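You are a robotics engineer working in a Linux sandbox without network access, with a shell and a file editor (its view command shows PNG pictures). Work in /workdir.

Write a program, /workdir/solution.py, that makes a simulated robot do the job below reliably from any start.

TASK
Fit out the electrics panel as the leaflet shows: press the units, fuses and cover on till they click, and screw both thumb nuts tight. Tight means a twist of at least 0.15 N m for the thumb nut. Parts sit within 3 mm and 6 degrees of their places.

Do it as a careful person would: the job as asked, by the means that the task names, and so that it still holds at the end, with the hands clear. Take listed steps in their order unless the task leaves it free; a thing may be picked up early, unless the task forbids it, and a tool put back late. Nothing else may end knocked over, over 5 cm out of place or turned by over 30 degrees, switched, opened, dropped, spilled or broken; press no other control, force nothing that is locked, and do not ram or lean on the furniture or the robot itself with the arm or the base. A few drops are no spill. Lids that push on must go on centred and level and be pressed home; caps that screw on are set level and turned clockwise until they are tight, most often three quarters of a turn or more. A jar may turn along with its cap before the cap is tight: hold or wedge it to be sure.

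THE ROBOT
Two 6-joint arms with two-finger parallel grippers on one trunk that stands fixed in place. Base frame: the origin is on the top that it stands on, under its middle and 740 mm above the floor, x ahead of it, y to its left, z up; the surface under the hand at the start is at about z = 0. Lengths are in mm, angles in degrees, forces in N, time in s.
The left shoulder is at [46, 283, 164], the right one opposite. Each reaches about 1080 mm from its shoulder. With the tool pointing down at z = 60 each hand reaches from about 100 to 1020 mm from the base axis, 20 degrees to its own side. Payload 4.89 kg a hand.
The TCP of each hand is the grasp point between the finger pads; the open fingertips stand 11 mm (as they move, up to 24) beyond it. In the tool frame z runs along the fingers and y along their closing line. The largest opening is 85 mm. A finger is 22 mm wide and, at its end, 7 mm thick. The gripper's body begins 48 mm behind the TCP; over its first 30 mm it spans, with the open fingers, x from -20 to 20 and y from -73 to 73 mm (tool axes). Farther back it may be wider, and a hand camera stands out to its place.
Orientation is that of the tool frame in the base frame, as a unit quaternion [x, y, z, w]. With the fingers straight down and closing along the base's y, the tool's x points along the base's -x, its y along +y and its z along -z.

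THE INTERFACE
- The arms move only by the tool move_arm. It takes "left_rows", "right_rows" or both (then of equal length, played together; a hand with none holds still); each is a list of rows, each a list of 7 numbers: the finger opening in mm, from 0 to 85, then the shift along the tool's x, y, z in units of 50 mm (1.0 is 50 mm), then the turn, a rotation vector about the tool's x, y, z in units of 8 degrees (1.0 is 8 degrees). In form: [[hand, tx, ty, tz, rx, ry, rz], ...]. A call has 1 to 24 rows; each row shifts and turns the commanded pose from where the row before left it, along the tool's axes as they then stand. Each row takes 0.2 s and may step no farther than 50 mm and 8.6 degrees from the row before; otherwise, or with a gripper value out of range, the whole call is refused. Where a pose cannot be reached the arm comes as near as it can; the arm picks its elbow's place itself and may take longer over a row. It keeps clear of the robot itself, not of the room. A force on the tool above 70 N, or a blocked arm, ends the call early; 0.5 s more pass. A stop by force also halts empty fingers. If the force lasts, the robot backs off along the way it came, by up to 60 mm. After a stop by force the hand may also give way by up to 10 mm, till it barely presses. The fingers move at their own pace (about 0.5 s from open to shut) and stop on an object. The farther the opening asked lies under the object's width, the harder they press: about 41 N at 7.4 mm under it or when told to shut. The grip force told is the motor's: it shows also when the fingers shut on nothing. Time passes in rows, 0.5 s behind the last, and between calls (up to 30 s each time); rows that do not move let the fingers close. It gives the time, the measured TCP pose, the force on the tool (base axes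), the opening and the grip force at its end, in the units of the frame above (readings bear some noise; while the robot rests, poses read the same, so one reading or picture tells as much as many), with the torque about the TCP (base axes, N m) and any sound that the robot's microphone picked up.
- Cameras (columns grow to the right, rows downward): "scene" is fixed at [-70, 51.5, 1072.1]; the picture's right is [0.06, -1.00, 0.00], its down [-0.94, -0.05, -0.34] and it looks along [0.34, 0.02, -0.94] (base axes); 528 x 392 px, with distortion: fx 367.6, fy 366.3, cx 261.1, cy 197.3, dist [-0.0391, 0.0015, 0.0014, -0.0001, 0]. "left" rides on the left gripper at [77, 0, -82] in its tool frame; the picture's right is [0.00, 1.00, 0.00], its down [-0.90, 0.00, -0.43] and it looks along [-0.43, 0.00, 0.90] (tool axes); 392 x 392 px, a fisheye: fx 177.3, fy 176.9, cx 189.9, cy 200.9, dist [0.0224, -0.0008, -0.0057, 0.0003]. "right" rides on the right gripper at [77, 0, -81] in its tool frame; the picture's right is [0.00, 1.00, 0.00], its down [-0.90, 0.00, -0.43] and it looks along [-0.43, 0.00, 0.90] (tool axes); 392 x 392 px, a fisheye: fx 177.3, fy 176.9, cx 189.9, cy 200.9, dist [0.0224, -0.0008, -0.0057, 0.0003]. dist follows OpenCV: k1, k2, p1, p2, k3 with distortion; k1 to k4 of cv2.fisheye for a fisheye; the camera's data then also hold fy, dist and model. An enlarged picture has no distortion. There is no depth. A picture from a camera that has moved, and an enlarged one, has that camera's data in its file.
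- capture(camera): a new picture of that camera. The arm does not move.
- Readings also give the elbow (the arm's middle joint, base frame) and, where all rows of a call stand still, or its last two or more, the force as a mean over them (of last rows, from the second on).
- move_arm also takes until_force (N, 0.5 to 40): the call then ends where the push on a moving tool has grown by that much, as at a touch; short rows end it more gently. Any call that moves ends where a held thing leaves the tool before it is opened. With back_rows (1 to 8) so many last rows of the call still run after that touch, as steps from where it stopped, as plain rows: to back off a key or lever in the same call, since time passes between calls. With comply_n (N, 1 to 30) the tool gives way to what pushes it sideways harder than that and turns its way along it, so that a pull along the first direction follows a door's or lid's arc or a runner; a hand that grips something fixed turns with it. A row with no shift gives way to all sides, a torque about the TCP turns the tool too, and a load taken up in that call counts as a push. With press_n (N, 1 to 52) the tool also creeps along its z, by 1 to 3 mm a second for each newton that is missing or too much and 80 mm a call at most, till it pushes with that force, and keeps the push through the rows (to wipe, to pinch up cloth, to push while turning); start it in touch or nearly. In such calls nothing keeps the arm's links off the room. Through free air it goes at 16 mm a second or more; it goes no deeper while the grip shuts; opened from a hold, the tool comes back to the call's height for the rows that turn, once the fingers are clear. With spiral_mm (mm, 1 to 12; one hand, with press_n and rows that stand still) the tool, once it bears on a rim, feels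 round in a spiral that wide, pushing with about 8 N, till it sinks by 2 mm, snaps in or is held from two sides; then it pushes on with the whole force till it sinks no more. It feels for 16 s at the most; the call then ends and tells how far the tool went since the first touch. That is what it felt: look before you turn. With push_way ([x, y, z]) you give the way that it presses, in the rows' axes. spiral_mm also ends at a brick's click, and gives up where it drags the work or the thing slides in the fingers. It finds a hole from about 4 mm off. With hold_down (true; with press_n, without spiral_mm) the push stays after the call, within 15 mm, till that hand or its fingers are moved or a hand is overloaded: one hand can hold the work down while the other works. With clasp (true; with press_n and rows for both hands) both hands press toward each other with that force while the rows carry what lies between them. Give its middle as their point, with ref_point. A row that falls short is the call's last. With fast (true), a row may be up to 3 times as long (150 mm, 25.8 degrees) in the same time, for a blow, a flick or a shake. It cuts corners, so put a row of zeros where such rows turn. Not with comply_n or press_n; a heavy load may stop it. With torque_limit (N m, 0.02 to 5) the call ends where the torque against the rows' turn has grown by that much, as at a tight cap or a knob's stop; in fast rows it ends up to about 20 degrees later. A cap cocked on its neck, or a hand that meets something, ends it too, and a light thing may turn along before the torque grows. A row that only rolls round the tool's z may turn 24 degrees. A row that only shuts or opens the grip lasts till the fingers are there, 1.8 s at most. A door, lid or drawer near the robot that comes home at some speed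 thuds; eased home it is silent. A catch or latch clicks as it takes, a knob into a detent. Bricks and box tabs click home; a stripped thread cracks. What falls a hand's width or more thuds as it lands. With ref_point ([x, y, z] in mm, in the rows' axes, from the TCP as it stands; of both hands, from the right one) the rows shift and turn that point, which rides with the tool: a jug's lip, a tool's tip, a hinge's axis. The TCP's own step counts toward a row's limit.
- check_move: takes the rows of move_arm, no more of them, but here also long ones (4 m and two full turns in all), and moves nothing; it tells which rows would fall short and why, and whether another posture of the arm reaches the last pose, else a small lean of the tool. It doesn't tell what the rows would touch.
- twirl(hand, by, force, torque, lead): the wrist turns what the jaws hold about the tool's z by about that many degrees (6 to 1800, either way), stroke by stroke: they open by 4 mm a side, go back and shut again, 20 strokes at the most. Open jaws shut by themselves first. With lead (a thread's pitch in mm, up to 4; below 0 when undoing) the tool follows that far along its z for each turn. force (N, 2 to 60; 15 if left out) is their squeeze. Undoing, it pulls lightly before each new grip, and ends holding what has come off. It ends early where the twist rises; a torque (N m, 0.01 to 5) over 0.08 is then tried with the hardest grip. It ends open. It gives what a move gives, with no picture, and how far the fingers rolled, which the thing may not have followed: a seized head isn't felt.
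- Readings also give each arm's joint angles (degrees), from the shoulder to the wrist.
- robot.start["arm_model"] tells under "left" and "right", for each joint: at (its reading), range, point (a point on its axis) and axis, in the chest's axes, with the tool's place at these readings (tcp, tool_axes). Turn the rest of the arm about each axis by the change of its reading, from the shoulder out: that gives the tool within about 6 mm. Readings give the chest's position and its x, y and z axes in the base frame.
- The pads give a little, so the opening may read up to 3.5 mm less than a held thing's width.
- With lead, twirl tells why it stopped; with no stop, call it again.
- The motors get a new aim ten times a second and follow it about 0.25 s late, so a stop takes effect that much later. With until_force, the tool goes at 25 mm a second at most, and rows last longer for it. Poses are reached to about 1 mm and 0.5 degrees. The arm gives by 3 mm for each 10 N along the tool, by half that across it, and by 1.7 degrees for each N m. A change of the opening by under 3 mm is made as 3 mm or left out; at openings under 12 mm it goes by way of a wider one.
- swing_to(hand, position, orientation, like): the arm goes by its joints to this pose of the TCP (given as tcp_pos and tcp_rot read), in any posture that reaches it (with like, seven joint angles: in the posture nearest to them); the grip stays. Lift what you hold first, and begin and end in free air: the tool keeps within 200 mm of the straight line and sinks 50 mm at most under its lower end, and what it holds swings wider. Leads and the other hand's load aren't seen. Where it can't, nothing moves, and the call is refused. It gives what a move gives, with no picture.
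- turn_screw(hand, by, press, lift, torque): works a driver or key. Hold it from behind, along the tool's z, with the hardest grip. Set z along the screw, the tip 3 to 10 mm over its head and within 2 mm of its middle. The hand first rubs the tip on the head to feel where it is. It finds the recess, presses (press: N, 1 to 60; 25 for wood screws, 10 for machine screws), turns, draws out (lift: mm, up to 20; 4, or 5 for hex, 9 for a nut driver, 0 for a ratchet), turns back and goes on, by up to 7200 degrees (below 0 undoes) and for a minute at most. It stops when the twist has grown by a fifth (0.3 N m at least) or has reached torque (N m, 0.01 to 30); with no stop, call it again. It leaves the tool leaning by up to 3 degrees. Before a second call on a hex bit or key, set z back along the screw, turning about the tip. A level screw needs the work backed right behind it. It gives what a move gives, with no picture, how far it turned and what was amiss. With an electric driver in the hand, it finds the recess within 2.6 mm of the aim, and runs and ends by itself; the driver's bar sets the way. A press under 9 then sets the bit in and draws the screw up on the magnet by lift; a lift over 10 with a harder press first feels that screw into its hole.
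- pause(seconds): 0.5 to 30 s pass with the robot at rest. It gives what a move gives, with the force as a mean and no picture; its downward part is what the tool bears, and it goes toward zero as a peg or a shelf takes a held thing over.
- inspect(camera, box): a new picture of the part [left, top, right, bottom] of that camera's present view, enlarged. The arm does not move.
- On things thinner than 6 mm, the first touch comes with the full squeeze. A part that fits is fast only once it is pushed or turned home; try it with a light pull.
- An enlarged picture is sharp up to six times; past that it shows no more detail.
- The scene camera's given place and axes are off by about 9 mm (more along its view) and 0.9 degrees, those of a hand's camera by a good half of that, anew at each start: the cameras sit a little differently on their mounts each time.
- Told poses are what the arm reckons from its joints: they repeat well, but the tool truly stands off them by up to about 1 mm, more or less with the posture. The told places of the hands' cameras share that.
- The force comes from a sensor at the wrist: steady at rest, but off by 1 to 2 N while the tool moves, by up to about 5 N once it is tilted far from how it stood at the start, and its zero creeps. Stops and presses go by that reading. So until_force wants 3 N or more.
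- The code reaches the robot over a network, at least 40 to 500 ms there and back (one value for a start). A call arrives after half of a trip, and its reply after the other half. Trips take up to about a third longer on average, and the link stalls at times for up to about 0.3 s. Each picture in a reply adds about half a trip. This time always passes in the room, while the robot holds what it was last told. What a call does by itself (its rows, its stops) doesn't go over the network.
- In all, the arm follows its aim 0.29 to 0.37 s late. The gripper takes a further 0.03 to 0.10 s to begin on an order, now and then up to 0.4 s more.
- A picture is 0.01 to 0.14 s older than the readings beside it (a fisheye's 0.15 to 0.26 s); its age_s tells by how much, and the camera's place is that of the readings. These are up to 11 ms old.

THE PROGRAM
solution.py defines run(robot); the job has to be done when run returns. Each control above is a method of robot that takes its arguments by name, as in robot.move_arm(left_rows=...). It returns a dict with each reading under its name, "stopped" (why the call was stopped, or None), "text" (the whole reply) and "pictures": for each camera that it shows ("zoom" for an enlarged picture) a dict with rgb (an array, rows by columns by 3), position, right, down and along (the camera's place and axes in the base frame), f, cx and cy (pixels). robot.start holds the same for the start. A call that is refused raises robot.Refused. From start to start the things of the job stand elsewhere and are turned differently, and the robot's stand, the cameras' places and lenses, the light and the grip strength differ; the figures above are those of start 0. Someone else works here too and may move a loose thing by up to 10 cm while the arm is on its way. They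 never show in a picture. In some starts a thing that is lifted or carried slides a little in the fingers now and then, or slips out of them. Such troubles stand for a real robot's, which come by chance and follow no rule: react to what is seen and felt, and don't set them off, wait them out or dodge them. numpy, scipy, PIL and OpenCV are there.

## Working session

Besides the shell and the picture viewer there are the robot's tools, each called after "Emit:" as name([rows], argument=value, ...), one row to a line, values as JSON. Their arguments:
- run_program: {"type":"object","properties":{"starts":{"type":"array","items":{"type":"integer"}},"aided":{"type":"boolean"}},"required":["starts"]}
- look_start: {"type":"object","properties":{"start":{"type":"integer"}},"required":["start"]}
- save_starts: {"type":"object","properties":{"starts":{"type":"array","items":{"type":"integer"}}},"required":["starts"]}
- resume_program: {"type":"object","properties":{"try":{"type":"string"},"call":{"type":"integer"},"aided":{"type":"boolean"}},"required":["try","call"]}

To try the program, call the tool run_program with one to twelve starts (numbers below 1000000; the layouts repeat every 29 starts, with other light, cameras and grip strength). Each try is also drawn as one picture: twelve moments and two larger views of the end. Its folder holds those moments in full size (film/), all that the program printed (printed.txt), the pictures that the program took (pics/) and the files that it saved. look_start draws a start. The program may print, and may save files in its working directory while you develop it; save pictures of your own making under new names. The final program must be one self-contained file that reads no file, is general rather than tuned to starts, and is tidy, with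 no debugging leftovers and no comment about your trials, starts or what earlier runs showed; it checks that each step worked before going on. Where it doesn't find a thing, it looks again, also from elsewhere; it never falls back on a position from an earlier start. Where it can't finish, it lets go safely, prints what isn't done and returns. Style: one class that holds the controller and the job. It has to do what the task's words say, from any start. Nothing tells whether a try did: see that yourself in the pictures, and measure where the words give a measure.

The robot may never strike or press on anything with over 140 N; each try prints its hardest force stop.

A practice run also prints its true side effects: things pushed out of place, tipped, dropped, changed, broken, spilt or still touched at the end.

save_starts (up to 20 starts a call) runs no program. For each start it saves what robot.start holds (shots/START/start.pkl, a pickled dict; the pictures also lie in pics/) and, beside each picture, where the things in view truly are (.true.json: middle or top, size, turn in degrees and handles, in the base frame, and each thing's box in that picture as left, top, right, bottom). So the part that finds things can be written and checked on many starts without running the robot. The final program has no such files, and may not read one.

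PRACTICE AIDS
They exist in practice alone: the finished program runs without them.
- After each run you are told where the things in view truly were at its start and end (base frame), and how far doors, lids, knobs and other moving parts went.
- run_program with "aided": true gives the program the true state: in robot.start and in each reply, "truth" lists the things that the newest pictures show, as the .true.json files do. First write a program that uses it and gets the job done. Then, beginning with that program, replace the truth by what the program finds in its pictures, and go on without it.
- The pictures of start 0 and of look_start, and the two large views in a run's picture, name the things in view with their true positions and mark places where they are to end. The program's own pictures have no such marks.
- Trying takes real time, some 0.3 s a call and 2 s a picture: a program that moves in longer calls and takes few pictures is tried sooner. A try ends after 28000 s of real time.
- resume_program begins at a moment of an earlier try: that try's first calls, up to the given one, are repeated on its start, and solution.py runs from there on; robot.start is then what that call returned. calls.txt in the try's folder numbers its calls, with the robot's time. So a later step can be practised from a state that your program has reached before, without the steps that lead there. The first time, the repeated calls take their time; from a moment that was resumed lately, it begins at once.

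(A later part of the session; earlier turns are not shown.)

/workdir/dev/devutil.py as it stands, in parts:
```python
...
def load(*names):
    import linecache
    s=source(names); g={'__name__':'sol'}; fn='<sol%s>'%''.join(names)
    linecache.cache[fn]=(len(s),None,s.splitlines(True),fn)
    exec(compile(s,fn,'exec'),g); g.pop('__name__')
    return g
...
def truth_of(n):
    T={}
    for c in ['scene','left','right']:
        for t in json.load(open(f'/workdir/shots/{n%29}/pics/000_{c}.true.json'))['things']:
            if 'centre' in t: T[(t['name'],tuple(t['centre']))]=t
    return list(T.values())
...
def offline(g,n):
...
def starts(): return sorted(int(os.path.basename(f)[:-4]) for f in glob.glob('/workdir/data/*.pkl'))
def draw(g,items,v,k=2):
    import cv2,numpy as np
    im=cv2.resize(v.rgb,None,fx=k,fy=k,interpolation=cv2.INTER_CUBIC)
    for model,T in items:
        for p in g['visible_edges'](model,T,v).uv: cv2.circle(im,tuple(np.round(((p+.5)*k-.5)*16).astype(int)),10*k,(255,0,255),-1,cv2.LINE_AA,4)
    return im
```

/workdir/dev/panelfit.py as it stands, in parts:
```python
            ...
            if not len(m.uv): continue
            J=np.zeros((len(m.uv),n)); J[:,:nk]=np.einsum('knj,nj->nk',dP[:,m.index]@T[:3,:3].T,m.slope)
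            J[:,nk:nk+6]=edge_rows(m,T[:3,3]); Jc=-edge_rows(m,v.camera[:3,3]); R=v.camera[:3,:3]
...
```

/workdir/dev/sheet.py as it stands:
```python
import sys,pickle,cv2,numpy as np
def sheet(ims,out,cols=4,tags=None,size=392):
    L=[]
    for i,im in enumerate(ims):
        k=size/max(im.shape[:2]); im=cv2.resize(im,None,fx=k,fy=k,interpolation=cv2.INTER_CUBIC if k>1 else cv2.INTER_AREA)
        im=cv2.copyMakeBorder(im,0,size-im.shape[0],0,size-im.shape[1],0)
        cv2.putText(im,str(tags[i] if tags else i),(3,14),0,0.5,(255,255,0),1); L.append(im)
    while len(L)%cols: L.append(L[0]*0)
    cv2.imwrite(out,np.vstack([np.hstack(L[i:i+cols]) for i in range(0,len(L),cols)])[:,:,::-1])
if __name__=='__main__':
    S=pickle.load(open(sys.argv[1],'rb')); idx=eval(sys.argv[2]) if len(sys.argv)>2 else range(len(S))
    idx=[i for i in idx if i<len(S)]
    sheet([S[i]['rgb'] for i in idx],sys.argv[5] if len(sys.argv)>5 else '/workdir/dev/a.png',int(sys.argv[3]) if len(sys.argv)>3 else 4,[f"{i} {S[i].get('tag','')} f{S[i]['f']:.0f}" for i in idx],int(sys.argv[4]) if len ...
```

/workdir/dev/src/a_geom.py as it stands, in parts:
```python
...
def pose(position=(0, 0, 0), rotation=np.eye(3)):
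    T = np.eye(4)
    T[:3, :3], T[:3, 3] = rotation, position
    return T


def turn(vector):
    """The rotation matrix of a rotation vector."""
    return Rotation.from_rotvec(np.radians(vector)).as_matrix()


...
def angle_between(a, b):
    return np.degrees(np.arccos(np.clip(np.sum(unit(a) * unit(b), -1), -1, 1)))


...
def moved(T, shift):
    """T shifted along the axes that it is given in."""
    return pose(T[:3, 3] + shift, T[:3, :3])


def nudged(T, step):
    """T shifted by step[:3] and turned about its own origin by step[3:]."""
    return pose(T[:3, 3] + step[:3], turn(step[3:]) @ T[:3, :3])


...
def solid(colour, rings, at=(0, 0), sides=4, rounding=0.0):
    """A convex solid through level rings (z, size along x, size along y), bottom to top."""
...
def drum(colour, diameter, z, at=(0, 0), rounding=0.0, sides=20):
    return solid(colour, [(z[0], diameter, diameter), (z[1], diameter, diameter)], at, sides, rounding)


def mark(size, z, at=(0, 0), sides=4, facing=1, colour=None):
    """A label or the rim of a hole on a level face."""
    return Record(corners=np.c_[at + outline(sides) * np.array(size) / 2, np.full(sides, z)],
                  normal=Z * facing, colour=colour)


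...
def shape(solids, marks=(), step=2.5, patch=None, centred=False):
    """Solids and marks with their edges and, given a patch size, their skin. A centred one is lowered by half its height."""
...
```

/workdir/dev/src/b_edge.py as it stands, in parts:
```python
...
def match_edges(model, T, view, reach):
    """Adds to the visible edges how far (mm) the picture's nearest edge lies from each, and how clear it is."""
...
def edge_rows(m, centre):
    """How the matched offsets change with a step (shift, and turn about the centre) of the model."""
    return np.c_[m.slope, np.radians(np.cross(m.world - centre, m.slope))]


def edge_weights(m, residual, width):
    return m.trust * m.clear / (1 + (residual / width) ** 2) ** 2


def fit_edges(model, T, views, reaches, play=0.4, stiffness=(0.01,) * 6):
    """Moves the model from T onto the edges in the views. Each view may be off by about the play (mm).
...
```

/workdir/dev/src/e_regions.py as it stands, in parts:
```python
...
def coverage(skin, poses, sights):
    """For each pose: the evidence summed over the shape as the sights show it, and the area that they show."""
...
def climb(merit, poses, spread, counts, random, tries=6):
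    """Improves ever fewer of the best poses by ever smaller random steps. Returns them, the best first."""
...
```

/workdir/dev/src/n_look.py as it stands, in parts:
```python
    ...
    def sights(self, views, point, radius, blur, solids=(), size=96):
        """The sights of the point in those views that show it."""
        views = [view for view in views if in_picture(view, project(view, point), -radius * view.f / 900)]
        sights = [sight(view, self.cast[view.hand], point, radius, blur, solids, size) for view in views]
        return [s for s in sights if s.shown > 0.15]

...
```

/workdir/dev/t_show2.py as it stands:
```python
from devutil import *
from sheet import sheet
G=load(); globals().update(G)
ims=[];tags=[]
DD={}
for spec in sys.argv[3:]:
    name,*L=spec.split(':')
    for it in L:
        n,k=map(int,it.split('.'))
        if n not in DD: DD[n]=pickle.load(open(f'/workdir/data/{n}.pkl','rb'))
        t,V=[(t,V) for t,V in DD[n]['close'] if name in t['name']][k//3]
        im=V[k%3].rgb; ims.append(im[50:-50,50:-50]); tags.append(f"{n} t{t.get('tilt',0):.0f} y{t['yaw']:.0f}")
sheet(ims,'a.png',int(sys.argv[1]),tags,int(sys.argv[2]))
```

View /workdir/dev/a.png

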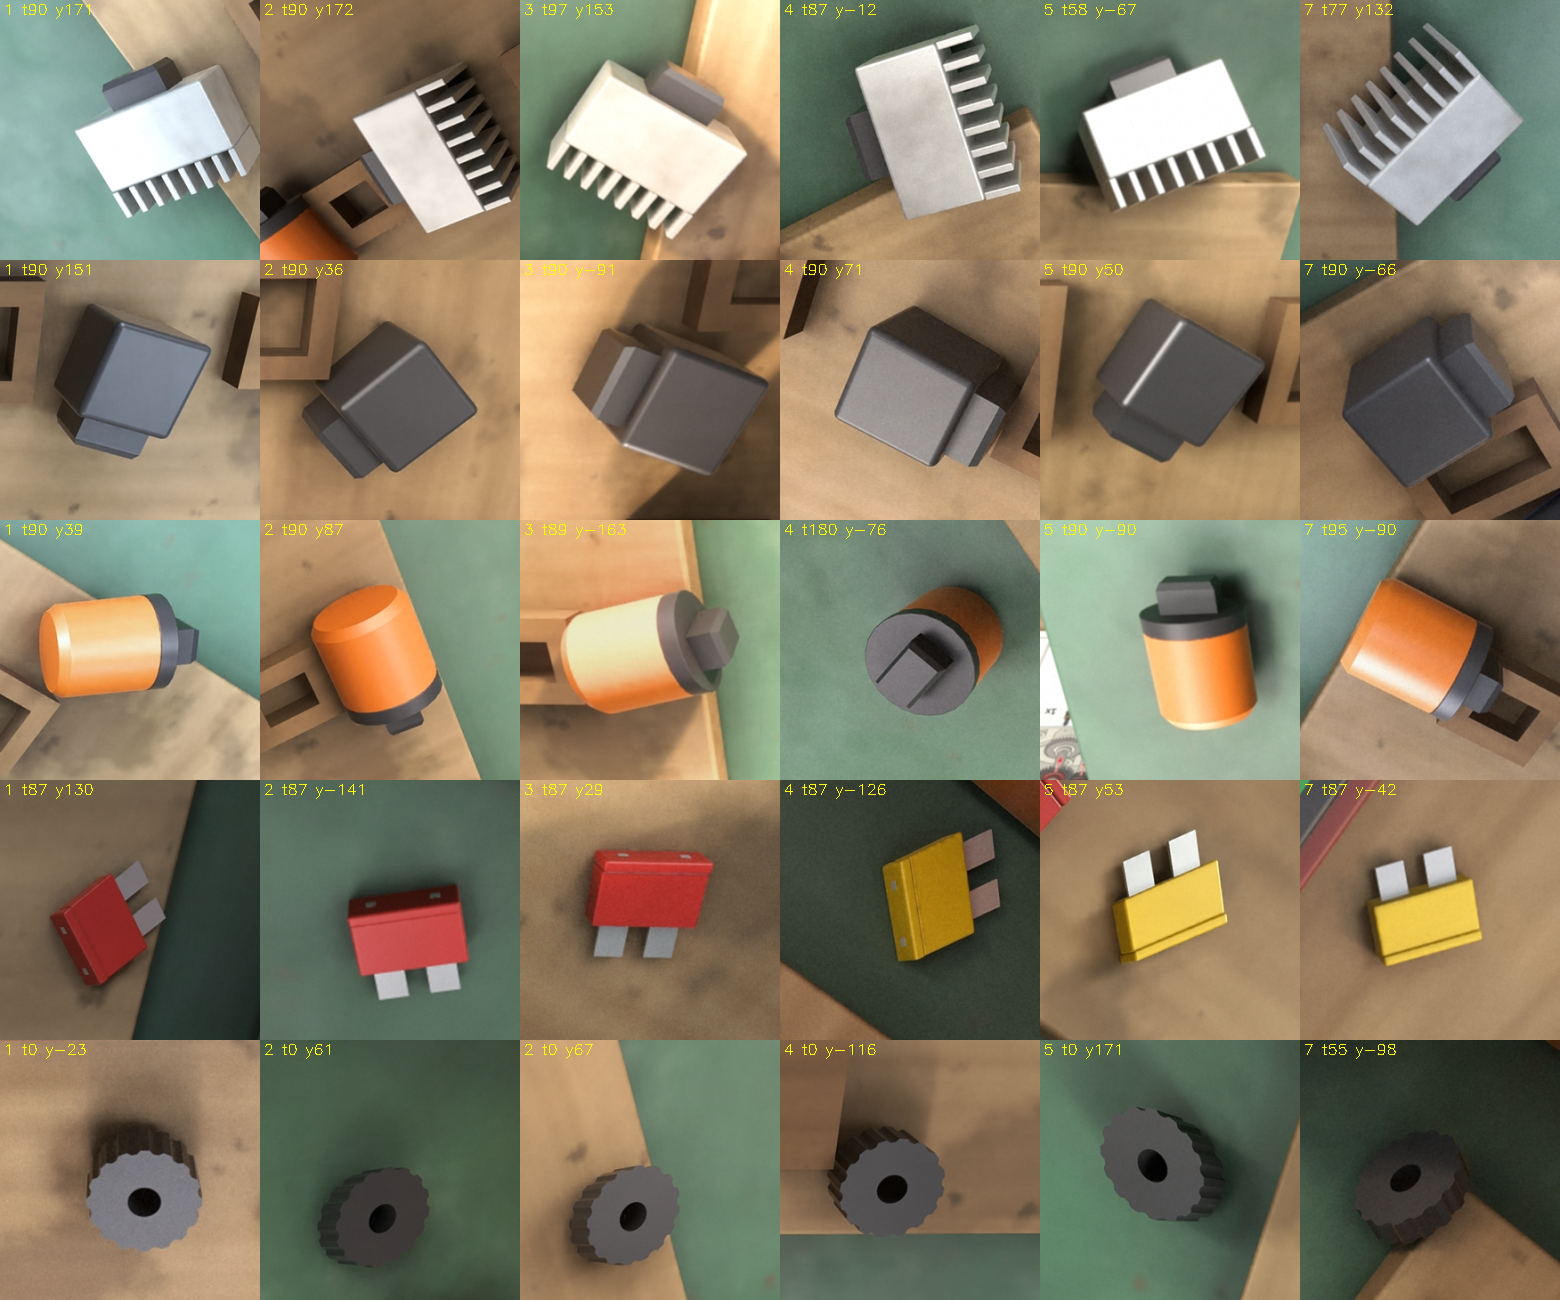

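```bash
cd /workdir/dev; python - <<'E'
from devutil import *
for n in starts():
    D=pickle.load(open(f'/workdir/data/{n}.pkl','rb'))
    print(n,[(t['name'][:8],t['tilt']) for t,V in D['close'] if ('nut' in t['name'] or 'batt' in t['name'] or 'cover' in t['name']) and t['tilt']>2 or 'blade' in t['name'] and abs(t['tilt']-87)>3], [t['tilt'] for t,V in D['close'] if 'nut' in t['name']])
E
python t_show2.py 5 310 cover:1.0:2.0:3.1:4.0:5.0 bike:1.0:2.0:3.1:16.0:16.1 "clamp:1.0:2.1" nut:9.0:9.3:10.0
```

```text
0 [] [0, 0]
1 [] [0, 0]
2 [('fuse cov', 8), ('yellow b', 65)] [0, 0]
3 [('thumb nu', 90)] [90, 0]
4 [] [0, 0]
5 [('fuse cov', 7)] [0, 0]
6 [] [0, 0]
7 [('thumb nu', 55), ('fuse cov', 11)] [55, 0]
9 [] [0, 0]
10 [] [0, 0]
12 [('bike bat', 11)] [0, 0]
14 [('thumb nu', 31)] [0, 31]
16 [('bike bat', 90)] [0, 0]
21 [('thumb nu', 90), ('fuse cov', 13)] [0, 90]
```

View /workdir/dev/a.png

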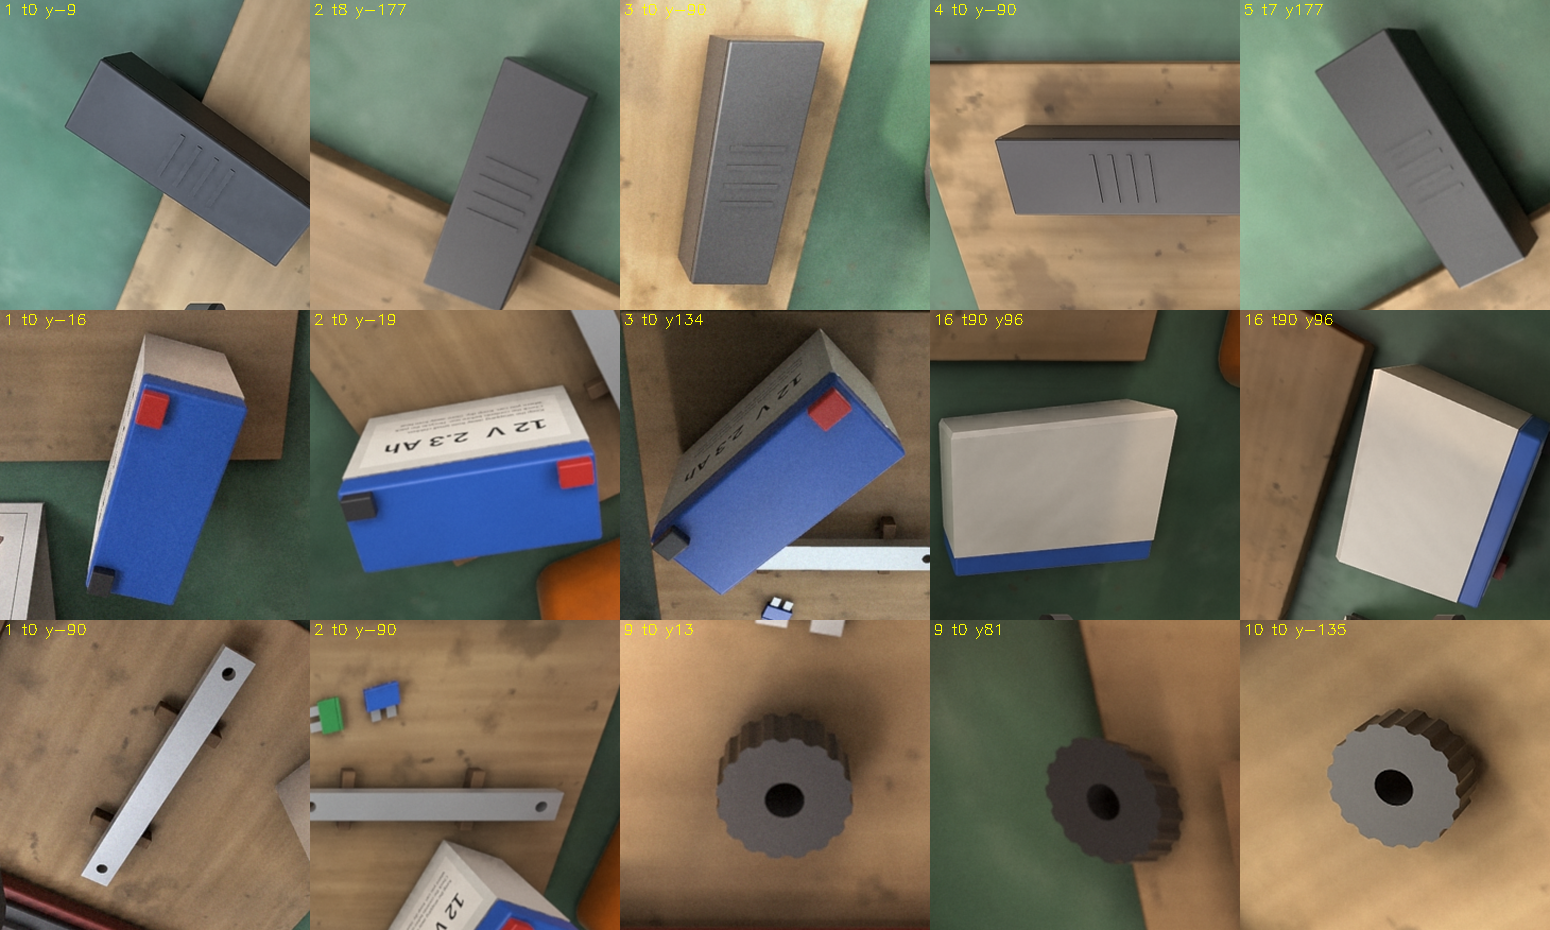

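```bash
cd /workdir/dev; python - <<'E'
from devutil import *
from sheet import sheet
ims=[];tags=[]
for n in (3,21,7,14):
    D=pickle.load(open(f'/workdir/data/{n}.pkl','rb'))
    for t,V in D['close']:
        if 'nut' in t['name'] and t['tilt']>2:
            for v in V: ims.append(v.rgb[60:-60,60:-60]); tags.append(f"{n} {t['tilt']} {t['size']}")
sheet(ims,'a.png',6,tags,260)
E
grep -i nut truth.txt | head -3; python - <<'E'
import sys; sys.path.insert(0,'/workdir/dev')
from devutil import *
for n in range(29):
    T=truth_of(n); seen=set(); o=[]
    for t in T:
        k=t['name'].split()
        nm={'thumb':'nut','bike':'bat','fuse':'cov','ignition':'ign','finned':'reg','starter':'rel','flasher':'fla'}.get(k[0],k[0][:3] if 'blade' in t['name'] else None)
        if nm: o.append(f"{nm}{t['tilt']}")
    print(n,' '.join(sorted(o)))
E
```

```text
   thumb nut [171.0, 259.0, 7.0] [23.0, 23.0, 14.0] 170.0 0 [0.0, 14.0] 
   thumb nut [139.0, 91.0, 7.0] [23.0, 23.0, 14.0] 59.0 0 [0.0, 14.0] 
   thumb nut [174.0, 57.0, 7.0] [23.0, 23.0, 14.0] 81.0 0 [0.0, 14.0] 
0 bat0 blu87 cov0 fla180 gre87 ign3 nut0 nut0 red87 reg90 rel90 yel87
1 bat0 blu87 cov0 fla90 gre87 ign0 nut0 nut0 red87 reg90 rel90 yel87
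2 bat0 blu87 cov8 fla90 gre87 ign3 nut0 nut0 red87 reg90 rel90 yel65
3 bat0 blu87 cov0 fla89 gre87 ign0 nut0 nut90 red87 reg97 rel90 yel87
4 bat0 blu87 cov0 fla180 gre87 ign90 nut0 nut0 red87 reg87 rel90 yel87
5 bat0 blu87 cov7 fla90 gre87 ign112 nut0 nut0 red87 reg58 rel90 yel87
6 bat0 blu87 cov0 fla90 gre87 ign90 nut0 nut0 red87 reg3 rel90 yel87
7 bat0 blu87 cov11 fla95 gre87 ign90 nut0 nut55 red87 reg77 rel90 yel87
8 bat0 blu87 cov0 fla90 gre87 ign2 nut0 nut0 red87 reg90 rel0 yel87
9 bat0 blu87 cov0 fla90 gre87 ign90 nut0 nut0 red87 reg76 rel90
10 bat0 blu87 cov0 fla90 gre87 ign90 nut0 nut0 red87 reg90 rel90 yel87
11 bat0 blu87 cov0 fla90 gre87 ign90 nut0 nut0 red87 reg90 rel90 yel87
12 bat11 blu87 cov0 fla90 gre87 ign90 nut0 nut0 red87 reg114 rel90 yel87
13 bat0 blu87 cov0 fla90 gre87 ign90 nut0 nut0 red87 reg90 rel90 yel87
14 bat0 blu87 cov0 fla90 gre87 ign90 nut0 nut31 red87 reg59 rel90 yel87
15 bat0 blu87 cov0 fla90 gre87 ign90 nut0 nut0 red87 reg90 rel90 yel134
16 bat90 blu87 cov0 fla90 gre87 ign90 nut0 nut0 red87 reg56 rel90 yel87
17 bat0 blu87 cov0 fla90 gre90 ign90 nut0 nut0 red87 reg90 rel90 yel87
18 bat9 blu90 cov0 fla90 gre87 ign90 nut0 nut0 red87 reg86 rel90 yel87
19 bat9 blu87 cov0 fla90 gre87 ign75 nut0 nut180 red87 reg0 rel90 yel87
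20 bat0 blu87 cov0 fla90 gre87 ign90 nut0 nut0 red87 reg90 rel90 yel87
21 bat0 blu87 cov13 fla90 gre87 ign69 nut0 nut90 red87 reg90 rel90 yel87
22 bat0 cov0 fla90 gre87 ign90 nut0 nut0 red87 reg77 rel90
23 bat0 blu87 cov0 fla95 gre87 ign90 nut0 nut180 red87 reg105 rel90 yel87
24 bat0 blu90 cov0 fla90 gre90 ign90 nut0 nut0 red87 reg90 rel90 yel87
25 bat0 blu87 cov0 fla90 gre87 ign81 nut0 nut90 red87 reg3 rel90 yel87
26 bat10 blu87 cov0 fla90 gre87 ign90 nut0 nut0 red87 reg3 rel90 yel87
27 bat0 cov10 fla90 gre87 ign109 nut0 nut0 red87 reg0 rel90 yel87
28 bat0 blu87 cov0 fla90 gre87 ign90 nut0 nut0 red87 reg90 rel90 yel87
```

View /workdir/dev/a.png

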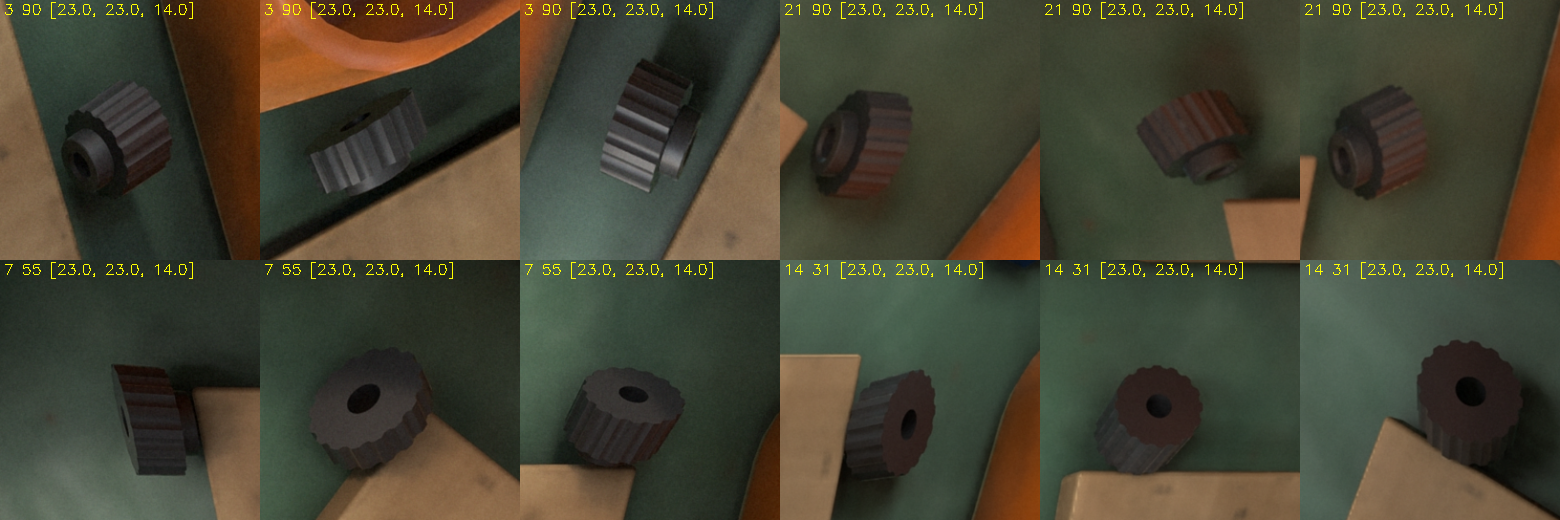

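```bash
cd /workdir/dev; cat > shapes0.py <<'E'
# parametric part shapes for fitting
def makers(G):
    globals().update(G)
    def plug(w,l,h,c=1.5,ch=2.): return solid('dark',[(0,w-2*c,l-2*c),(ch,w,l),(h+1,w,l)])
    M={}
    M['ignition']=(dict(w=24,l=62,H=51,ph=9,pw=13.4,pl=29.4,c=1.5,ch=2.5,r=3,lw=18,ll=56),
      lambda d:([box('blue',(d.w,d.l),(d.ph,d.H),rounding=d.r),plug(d.pw,d.pl,d.ph,d.c,d.ch)],[mark((d.lw,d.ll),d.H,colour='dark')]))
    M['regulator']=(dict(w=26,l=46,H=43,ph=9,pw=15.4,pl=19.4,c=1.5,ch=2.5,bh=33,fw=25.5,ft=1.8,fp=6.1),
      lambda d:([box('light',(d.w,d.l),(d.ph,d.bh)),plug(d.pw,d.pl,d.ph,d.c,d.ch)]+[box('light',(d.fw,d.ft),(d.bh-1,d.H),(0,(i-3.5)*d.fp)) for i in range(8)],[]))
    M['relay']=(dict(w=28,H=37,ph=9,pw=19.4,c=1.5,ch=2.5,r=2),
      lambda d:([box('dark',(d.w,d.w),(d.ph,d.H),rounding=d.r),plug(d.pw,d.pw,d.ph,d.c,d.ch)],[]))
    M['flasher']=(dict(w=29,rw=30,rh=14,H=43,ph=9,pw=10.4,pl=15.4,c=1.5,ch=2.5,tw=25,th=40),
      lambda d:([solid('orange',[(d.rh,d.w,d.w),(d.th,d.w,d.w),(d.H,d.tw,d.tw)],sides=20),drum('dark',d.rw,(d.ph,d.rh)),plug(d.pw,d.pl,d.ph,d.c,d.ch)],[]))
    for col in('red','blue','yellow','green'):
      M[col+' blade']=(dict(w=18.4,t=5,H=19,bh=6.6,lw=19,lt=6,lh=16.5,bw=5.2,bt=0.8,bp=4.65),
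        lambda d,col=col:([box(col,(d.w,d.t),(d.bh,d.lh+.5)),box(col,(d.lw,d.lt),(d.lh,d.H))]+[box('light',(d.bw,d.bt),(0,d.bh+1),(s*d.bp,0)) for s in(1,-1)],[]))
    M['cover']=(dict(w=35,l=105,H=25.3),lambda d:([box('dark',(d.w,d.l),(0,d.H))],[]))
    M['bike']=(dict(w=45.5,l=112.5,lw=46,ll=113,bh=75,H=85,tH=91,tw=11,tx=-14,ty=48,r=1),
      lambda d:([box('light',(d.w,d.l),(0,d.bh+2),rounding=d.r),box('blue',(d.lw,d.ll),(d.bh,d.H),rounding=d.r),box('red',(d.tw,d.tw),(d.H-1,d.tH),(d.tx,d.ty)),box('dark',(d.tw,d.tw),(d.H-1,d.tH),(d.tx,-d.ty))],[]))
    M['clamp']=(dict(w=18,l=164,H=8,hd=7,hp=72.7),lambda d:([box('light',(d.w,d.l),(0,d.H))],[mark((d.hd,d.hd),d.H,(0,s*d.hp),12,colour='dark') for s in(1,-1)]))
    M['nut']=(dict(w=22.4,H=14,ch=4,cw=13,hd=6.2),lambda d:([drum('dark',d.w,(d.ch,d.H)),drum('dark',d.cw,(0,d.ch+1))],[mark((d.hd,d.hd),d.H,sides=12,colour='dark'),mark((d.hd,d.hd),0,sides=12,facing=-1,colour='dark')]))
    return M
E
cat > t_init.py <<'E'
# first poses of all parts, from the true place and tilt
from devutil import *
G=load(); globals().update(G)
from shapes0 import makers
M=makers(G); np.set_printoptions(suppress=True,precision=2,linewidth=200)
S={k:shape(*f(Record(**d)),step=max(1.5,d['H']/16,d.get('l',0)/30),patch=max(1.8,d['H']/10,d.get('l',0)/18),centred=True) for k,(d,f) in M.items()}
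print({k:(len(s.edges.points),len(s.skin.points)) for k,s in S.items()})
out={}
for n in map(int,sys.argv[1:]):
    D,j=offline(G,n); o=''
    for i,(t,V) in enumerate(D['close']):
        if len(V)<3: continue
        k=[k for k in M if k in t['name']][0]; m=S[k]; c=np.array(t['centre']); r=np.linalg.norm(m.size)/2
        si=j.sights(V,c,r*1.3+6,r/20)
        a=j.random.uniform(0,360,(600,2)); 
        if t['tilt']<3: a[:,1]=0
        else: a[:,1]=a[:,1] if k in('flasher',) else np.round(a[:,1]/90)*90+j.random.normal(0,10,600)
        P=np.array([pose(c,turn(Z*u)@turn(X*t['tilt'])@turn(Z*w)) for u,w in a])
        P,me=climb(lambda s:coverage(m.skin,s,si)[0],P,(1,1,1,6,6,6),(30,20,12,8,6,6),j.random)
        R=[fit_edges(m,T,V,np.array([3,2,1.5,1,.8,.7])*(0.6 if r<20 else 1)) for T in P[:4]]
        T,b=max(R,key=lambda a:a[1]); out[n,i]=(k,T,b); o+=f" {k[:3]} {b:.2f} {np.linalg.norm(T[:3,3]-c):.1f}/{angle_between(T[:3,2],Z)-t['tilt']:.0f}"
    print(n,o,flush=True)
pickle.dump(out,open(f'/workdir/data/init_{sys.argv[1]}.pk','wb'))
E
time (python t_init.py 0 1 2 3 4 5 6 > o1.txt & python t_init.py 7 9 10 12 14 16 21 > o2.txt; wait); cat o1.txt o2.txt
```

```text
{'ignition': (268, 392), 'regulator': (680, 842), 'relay': (228, 404), 'flasher': (510, 536), 'red blade': (236, 380), 'blue blade': (236, 380), 'yellow blade': (236, 380), 'green blade': (236, 380), 'cover': (188, 552), 'bike': (332, 592), 'clamp': (160, 142), 'nut': (344, 720)}
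0  bik 0.46 1.3/0 cla 0.60 1.0/1 nut 0.33 0.9/4 gre 0.56 3.1/-1 blu 0.57 2.1/1 red 0.54 1.5/2 nut 0.37 1.8/2 yel 0.59 2.2/1 rel 0.57 0.9/0 cov 0.75 1.8/1 ign 0.49 1.0/1 reg 0.46 1.4/-1 fla 0.47 1.6/-1
1  bik 0.52 1.5/0 cla 0.59 2.1/1 nut 0.38 0.5/5 yel 0.59 0.7/1 nut 0.37 0.6/2 red 0.56 0.8/2 gre 0.64 1.4/3 blu 0.61 0.5/1 cov 0.78 1.2/0 ign 0.68 1.3/2 rel 0.18 3.7/17 reg 0.53 1.3/-0 fla 0.62 1.5/1
2  bik 0.48 0.9/0 cla 0.58 3.1/1 blu 0.55 1.3/0 gre 0.59 1.3/2 red 0.62 1.1/0 cov 0.64 0.5/-0 nut 0.37 1.0/2 yel 0.61 1.4/0 nut 0.41 1.1/1 ign 0.66 1.8/-2 rel 0.61 1.5/0 reg 0.54 1.3/-1 fla 0.62 1.2/0
3  nut 0.42 1.6/-0 bik 0.47 2.5/7 blu 0.61 1.1/1 cla 0.54 0.7/1 gre 0.58 0.9/1 red 0.63 1.0/2 cov 0.29 0.8/19 yel 0.57 1.1/3 ign 0.64 1.7/2 rel 0.52 1.3/-1 reg 0.49 1.1/-1 fla 0.56 2.0/-0
4  bik 0.43 1.0/1 cla 0.58 1.0/6 nut 0.36 1.1/5 red 0.61 1.1/0 blu 0.62 0.4/1 cov 0.74 1.1/1 yel 0.62 2.0/2 gre 0.56 1.5/2 nut 0.37 1.9/1 ign 0.58 2.0/-0 rel 0.34 3.7/5 reg 0.56 1.6/-0 fla 0.60 1.2/-1
5  bik 0.48 1.7/1 cla 0.63 1.2/1 red 0.64 0.9/3 yel 0.61 0.4/0 nut 0.39 0.7/2 nut 0.34 1.8/2 blu 0.55 1.0/-1 gre 0.54 1.1/1 cov 0.68 1.5/-0 ign 0.57 1.0/-2 rel 0.60 0.6/-0 reg 0.11 6.8/7 fla 0.59 1.2/0
6  bik 0.51 1.5/1 cla 0.60 0.4/0 yel 0.61 0.6/1 blu 0.65 0.9/2 nut 0.38 0.7/3 cov 0.78 1.1/0 gre 0.51 1.2/1 nut 0.37 1.1/2
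{'ignition': (268, 392), 'regulator': (680, 842), 'relay': (228, 404), 'flasher': (510, 536), 'red blade': (236, 380), 'blue blade': (236, 380), 'yellow blade': (236, 380), 'green blade': (236, 380), 'cover': (188, 552), 'bike': (332, 592), 'clamp': (160, 142), 'nut': (344, 720)}
7  bik 0.51 1.2/1 cla 0.56 1.8/1 blu 0.58 1.2/2 yel 0.56 0.8/-0 nut 0.53 1.8/-0 nut 0.39 1.7/0 red 0.59 1.3/1 gre 0.58 1.5/2 cov 0.71 1.5/-1 rel 0.53 1.0/-0 ign 0.64 1.6/-1 fla 0.62 0.7/0 reg 0.55 1.1/-1
9  bik 0.30 1.3/3 cla 0.48 1.0/2 gre 0.58 1.2/2 nut 0.42 0.7/2 yel 0.58 1.2/3 cov 0.43 3.0/19 nut 0.38 1.6/3 blu 0.54 1.6/1 red 0.55 0.6/2 ign 0.57 0.8/-2 rel 0.32 1.6/5 reg 0.10 2.9/-5 fla 0.53 1.0/-0
10  cla 0.68 1.8/0 bik 0.46 1.4/0 nut 0.41 1.1/4 red 0.63 1.0/3 cov 0.86 0.8/0 fla 0.60 0.6/0 blu 0.58 1.4/1 nut 0.40 1.5/1 yel 0.59 0.5/2 gre 0.54 0.8/2 ign 0.63 2.1/-1 rel 0.33 2.5/27 reg 0.23 1.4/-7
12  bik 0.46 1.6/-0 cla 0.54 0.9/7 nut 0.43 0.8/3 red 0.62 1.4/1 gre 0.60 0.8/2 cov 0.76 1.4/1 yel 0.61 0.7/4 blu 0.56 0.4/2 nut 0.37 0.6/2 ign 0.67 1.2/1 rel 0.68 1.0/0 reg 0.52 1.0/-1 fla 0.62 1.1/-0
14  bik 0.47 0.8/0 cla 0.54 0.6/1 nut 0.40 0.7/6 gre 0.58 0.2/2 cov 0.63 1.5/2 blu 0.53 0.9/2 nut 0.43 1.2/-0 red 0.60 1.1/3 yel 0.57 1.2/0 rel 0.37 1.7/1 ign 0.62 0.5/0 fla 0.55 0.6/0 reg 0.13 1.5/1
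16  bik 0.62 1.0/-0 cla 0.61 1.1/1 nut 0.35 1.4/3 nut 0.39 1.0/1 gre 0.64 1.0/1 fla 0.60 1.2/-0 blu 0.59 2.5/1 yel 0.61 2.5/0 red 0.63 1.7/1 cov 0.77 2.1/0 rel 0.66 1.7/-1 ign 0.62 2.2/1 reg 0.11 0.9/2
21  bik 0.46 1.2/1 cla 0.58 1.1/7 nut 0.38 1.4/5 red 0.58 1.2/2 nut 0.14 1.9/3 blu 0.55 0.6/3 gre 0.48 0.8/-0 yel 0.55 0.8/0 ign 0.55 1.6/2 cov 0.63 1.4/-1 rel 0.31 1.4/1 reg 0.51 1.4/-1 fla 0.49 1.0/-0
real	0m52.524s
user	1m41.293s
sys	0m0.880s
```

```bash
cd /workdir/dev; cat > t_dims.py <<'E'
from devutil import *
from sheet import sheet
G=load(); globals().update(G)
from shapes0 import makers
M=makers(G); np.set_printoptions(suppress=True,precision=2,linewidth=200)
init={}
for f in glob.glob('/workdir/data/init_*.pk'): init.update(pickle.load(open(f,'rb')))
want=sys.argv[1:]; inst={k:[] for k in want}
for n in starts():
    D,j=offline(G,n)
    for (m,i),(k,T,b) in init.items():
        k='red blade' if 'blade' in k else k
        if m==n and k in inst and b>(.33 if k=='nut' else .44): inst[k].append([T,D['close'][i][1],np.zeros((3,3)),(n,i)])
    del D
ims=[]
for k in want:
    d,f=M[k]; d=dict(d); d0=dict(d); keys=list(d); nk=len(keys); I=inst[k]; step=max(1.0,d['H']/24,d.get('l',0)/40)+.013
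    mk=lambda d:shape(*f(Record(**d)),step=step,centred=True)
    for reach in np.array([1.5,1.5,1.2,1,1,1,.8,.8,.7,.7,.6,.6])*(0.6 if d['H']<20 and k!='clamp' else 1.5 if k=='bike' else 1):
        mod=mk(d); dP=[]
        for key in keys:
            e=mk({**d,key:d[key]+1e-4}).edges; dP.append(((e.points-mod.edges.points)/1e-4,(e.rounding-mod.edges.rounding)/1e-4) if e.points.shape==mod.edges.points.shape else (0*mod.edges.points,0*mod.edges.rounding))
        dR=np.array([a[1] for a in dP]); dP=np.array([a[0] for a in dP])
        n=nk+15*len(I); H=np.zeros((n,n)); b=np.zeros(n); rs=[]
        for a,(T,V,sh,_) in enumerate(I):
            o=nk+15*a
            for vi,v in enumerate(V):
                m=match_edges(mod,moved(T,sh[vi]),v,reach)
                if not len(m.uv): continue
                J=np.zeros((len(m.uv),n)); J[:,:nk]=np.einsum('knj,nj->nk',dP[:,m.index]@T[:3,:3].T,m.slope)+dR[:,m.index].T*m.rim[:,None]
                J[:,o:o+6]=edge_rows(m,T[:3,3]); J[:,o+6+3*vi:o+9+3*vi]=m.slope
                w=edge_weights(m,m.offset,reach/2.5)/(reach*.6)**2; H+=J.T@(J*w[:,None]); b+=J.T@(w*m.offset); rs.append(m.offset[m.clear>.5])
            H[o:o+15,o:o+15]+=np.diag([.01]*6+[1/.4**2]*9); b[o+6:o+15]-=sh.ravel()/.4**2
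        H[:nk,:nk]+=np.eye(nk)/1; b[:nk]-=[d[q]-d0[q] for q in keys]
        x=np.linalg.solve(H,b)
        for q,dx in zip(keys,x): d[q]+=dx
        for a,it in enumerate(I): o=nk+15*a; it[0]=nudged(it[0],x[o:o+6]); it[2]=it[2]+x[o+6:o+15].reshape(3,3)
    print(k,len(I),np.median(np.abs(np.concatenate(rs))).round(3),{q:round(float(v),2) for q,v in d.items()},flush=True)
    mod=mk(d)
    for T,V,sh,_ in I[1:4:2]: ims.append(draw(G,[(mod,moved(T,sh[0]))],V[0])[100:-100,100:-100])
sheet(ims,'a.png' if 'ignition' in want else 'b.png',4,size=390)
E
time (python t_dims.py ignition regulator relay flasher > o1.txt & python t_dims.py "red blade" cover bike clamp nut > o2.txt; wait); cat o1.txt o2.txt; python -c "
import cv2,numpy as np
cv2.imwrite('a.png',np.vstack([cv2.imread('a.png'),cv2.imread('b.png')]))"
```

```text
ignition 13 0.064 {'w': 24.44, 'l': 62.28, 'H': 51.07, 'ph': 8.79, 'pw': 14.29, 'pl': 30.07, 'c': 1.1, 'ch': 2.03, 'r': 3.78, 'lw': 16.97, 'll': 54.82}
regulator 8 0.07 {'w': 25.23, 'l': 45.7, 'H': 42.87, 'ph': 9.16, 'pw': 16.09, 'pl': 20.01, 'c': 1.03, 'ch': 1.97, 'bh': 32.86, 'fw': 25.83, 'ft': 2.27, 'fp': 6.25}
relay 7 0.049 {'w': 27.92, 'H': 36.97, 'ph': 8.97, 'pw': 20.03, 'c': 1.08, 'ch': 2.02, 'r': 2.24}
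flasher 13 0.062 {'w': 29.89, 'rw': 29.77, 'rh': 14.03, 'H': 43.07, 'ph': 9.04, 'pw': 11.05, 'pl': 15.99, 'c': 1.06, 'ch': 1.95, 'tw': 25.74, 'th': 40.03}
red blade 55 0.052 {'w': 18.92, 't': 4.69, 'H': 19.36, 'bh': 6.99, 'lw': 18.7, 'lt': 6.05, 'lh': 17.04, 'bw': 5.49, 'bt': 0.13, 'bp': 4.6}
cover 12 0.071 {'w': 34.73, 'l': 104.73, 'H': 25.71}
bike 12 0.139 {'w': 46.5, 'l': 113.5, 'lw': 45.72, 'll': 112.66, 'bh': 70.06, 'H': 82.13, 'tH': 88.54, 'tw': 13.19, 'tx': -15.09, 'ty': 46.94, 'r': 0.59}
clamp 14 0.06 {'w': 18.44, 'l': 164.18, 'H': 7.96, 'hd': 6.42, 'hp': 71.0}
nut 26 0.085 {'w': 23.0, 'H': 14.06, 'ch': 3.92, 'cw': 13.57, 'hd': 6.6}
real	0m37.612s
user	0m51.093s
sys	0m1.654s
```

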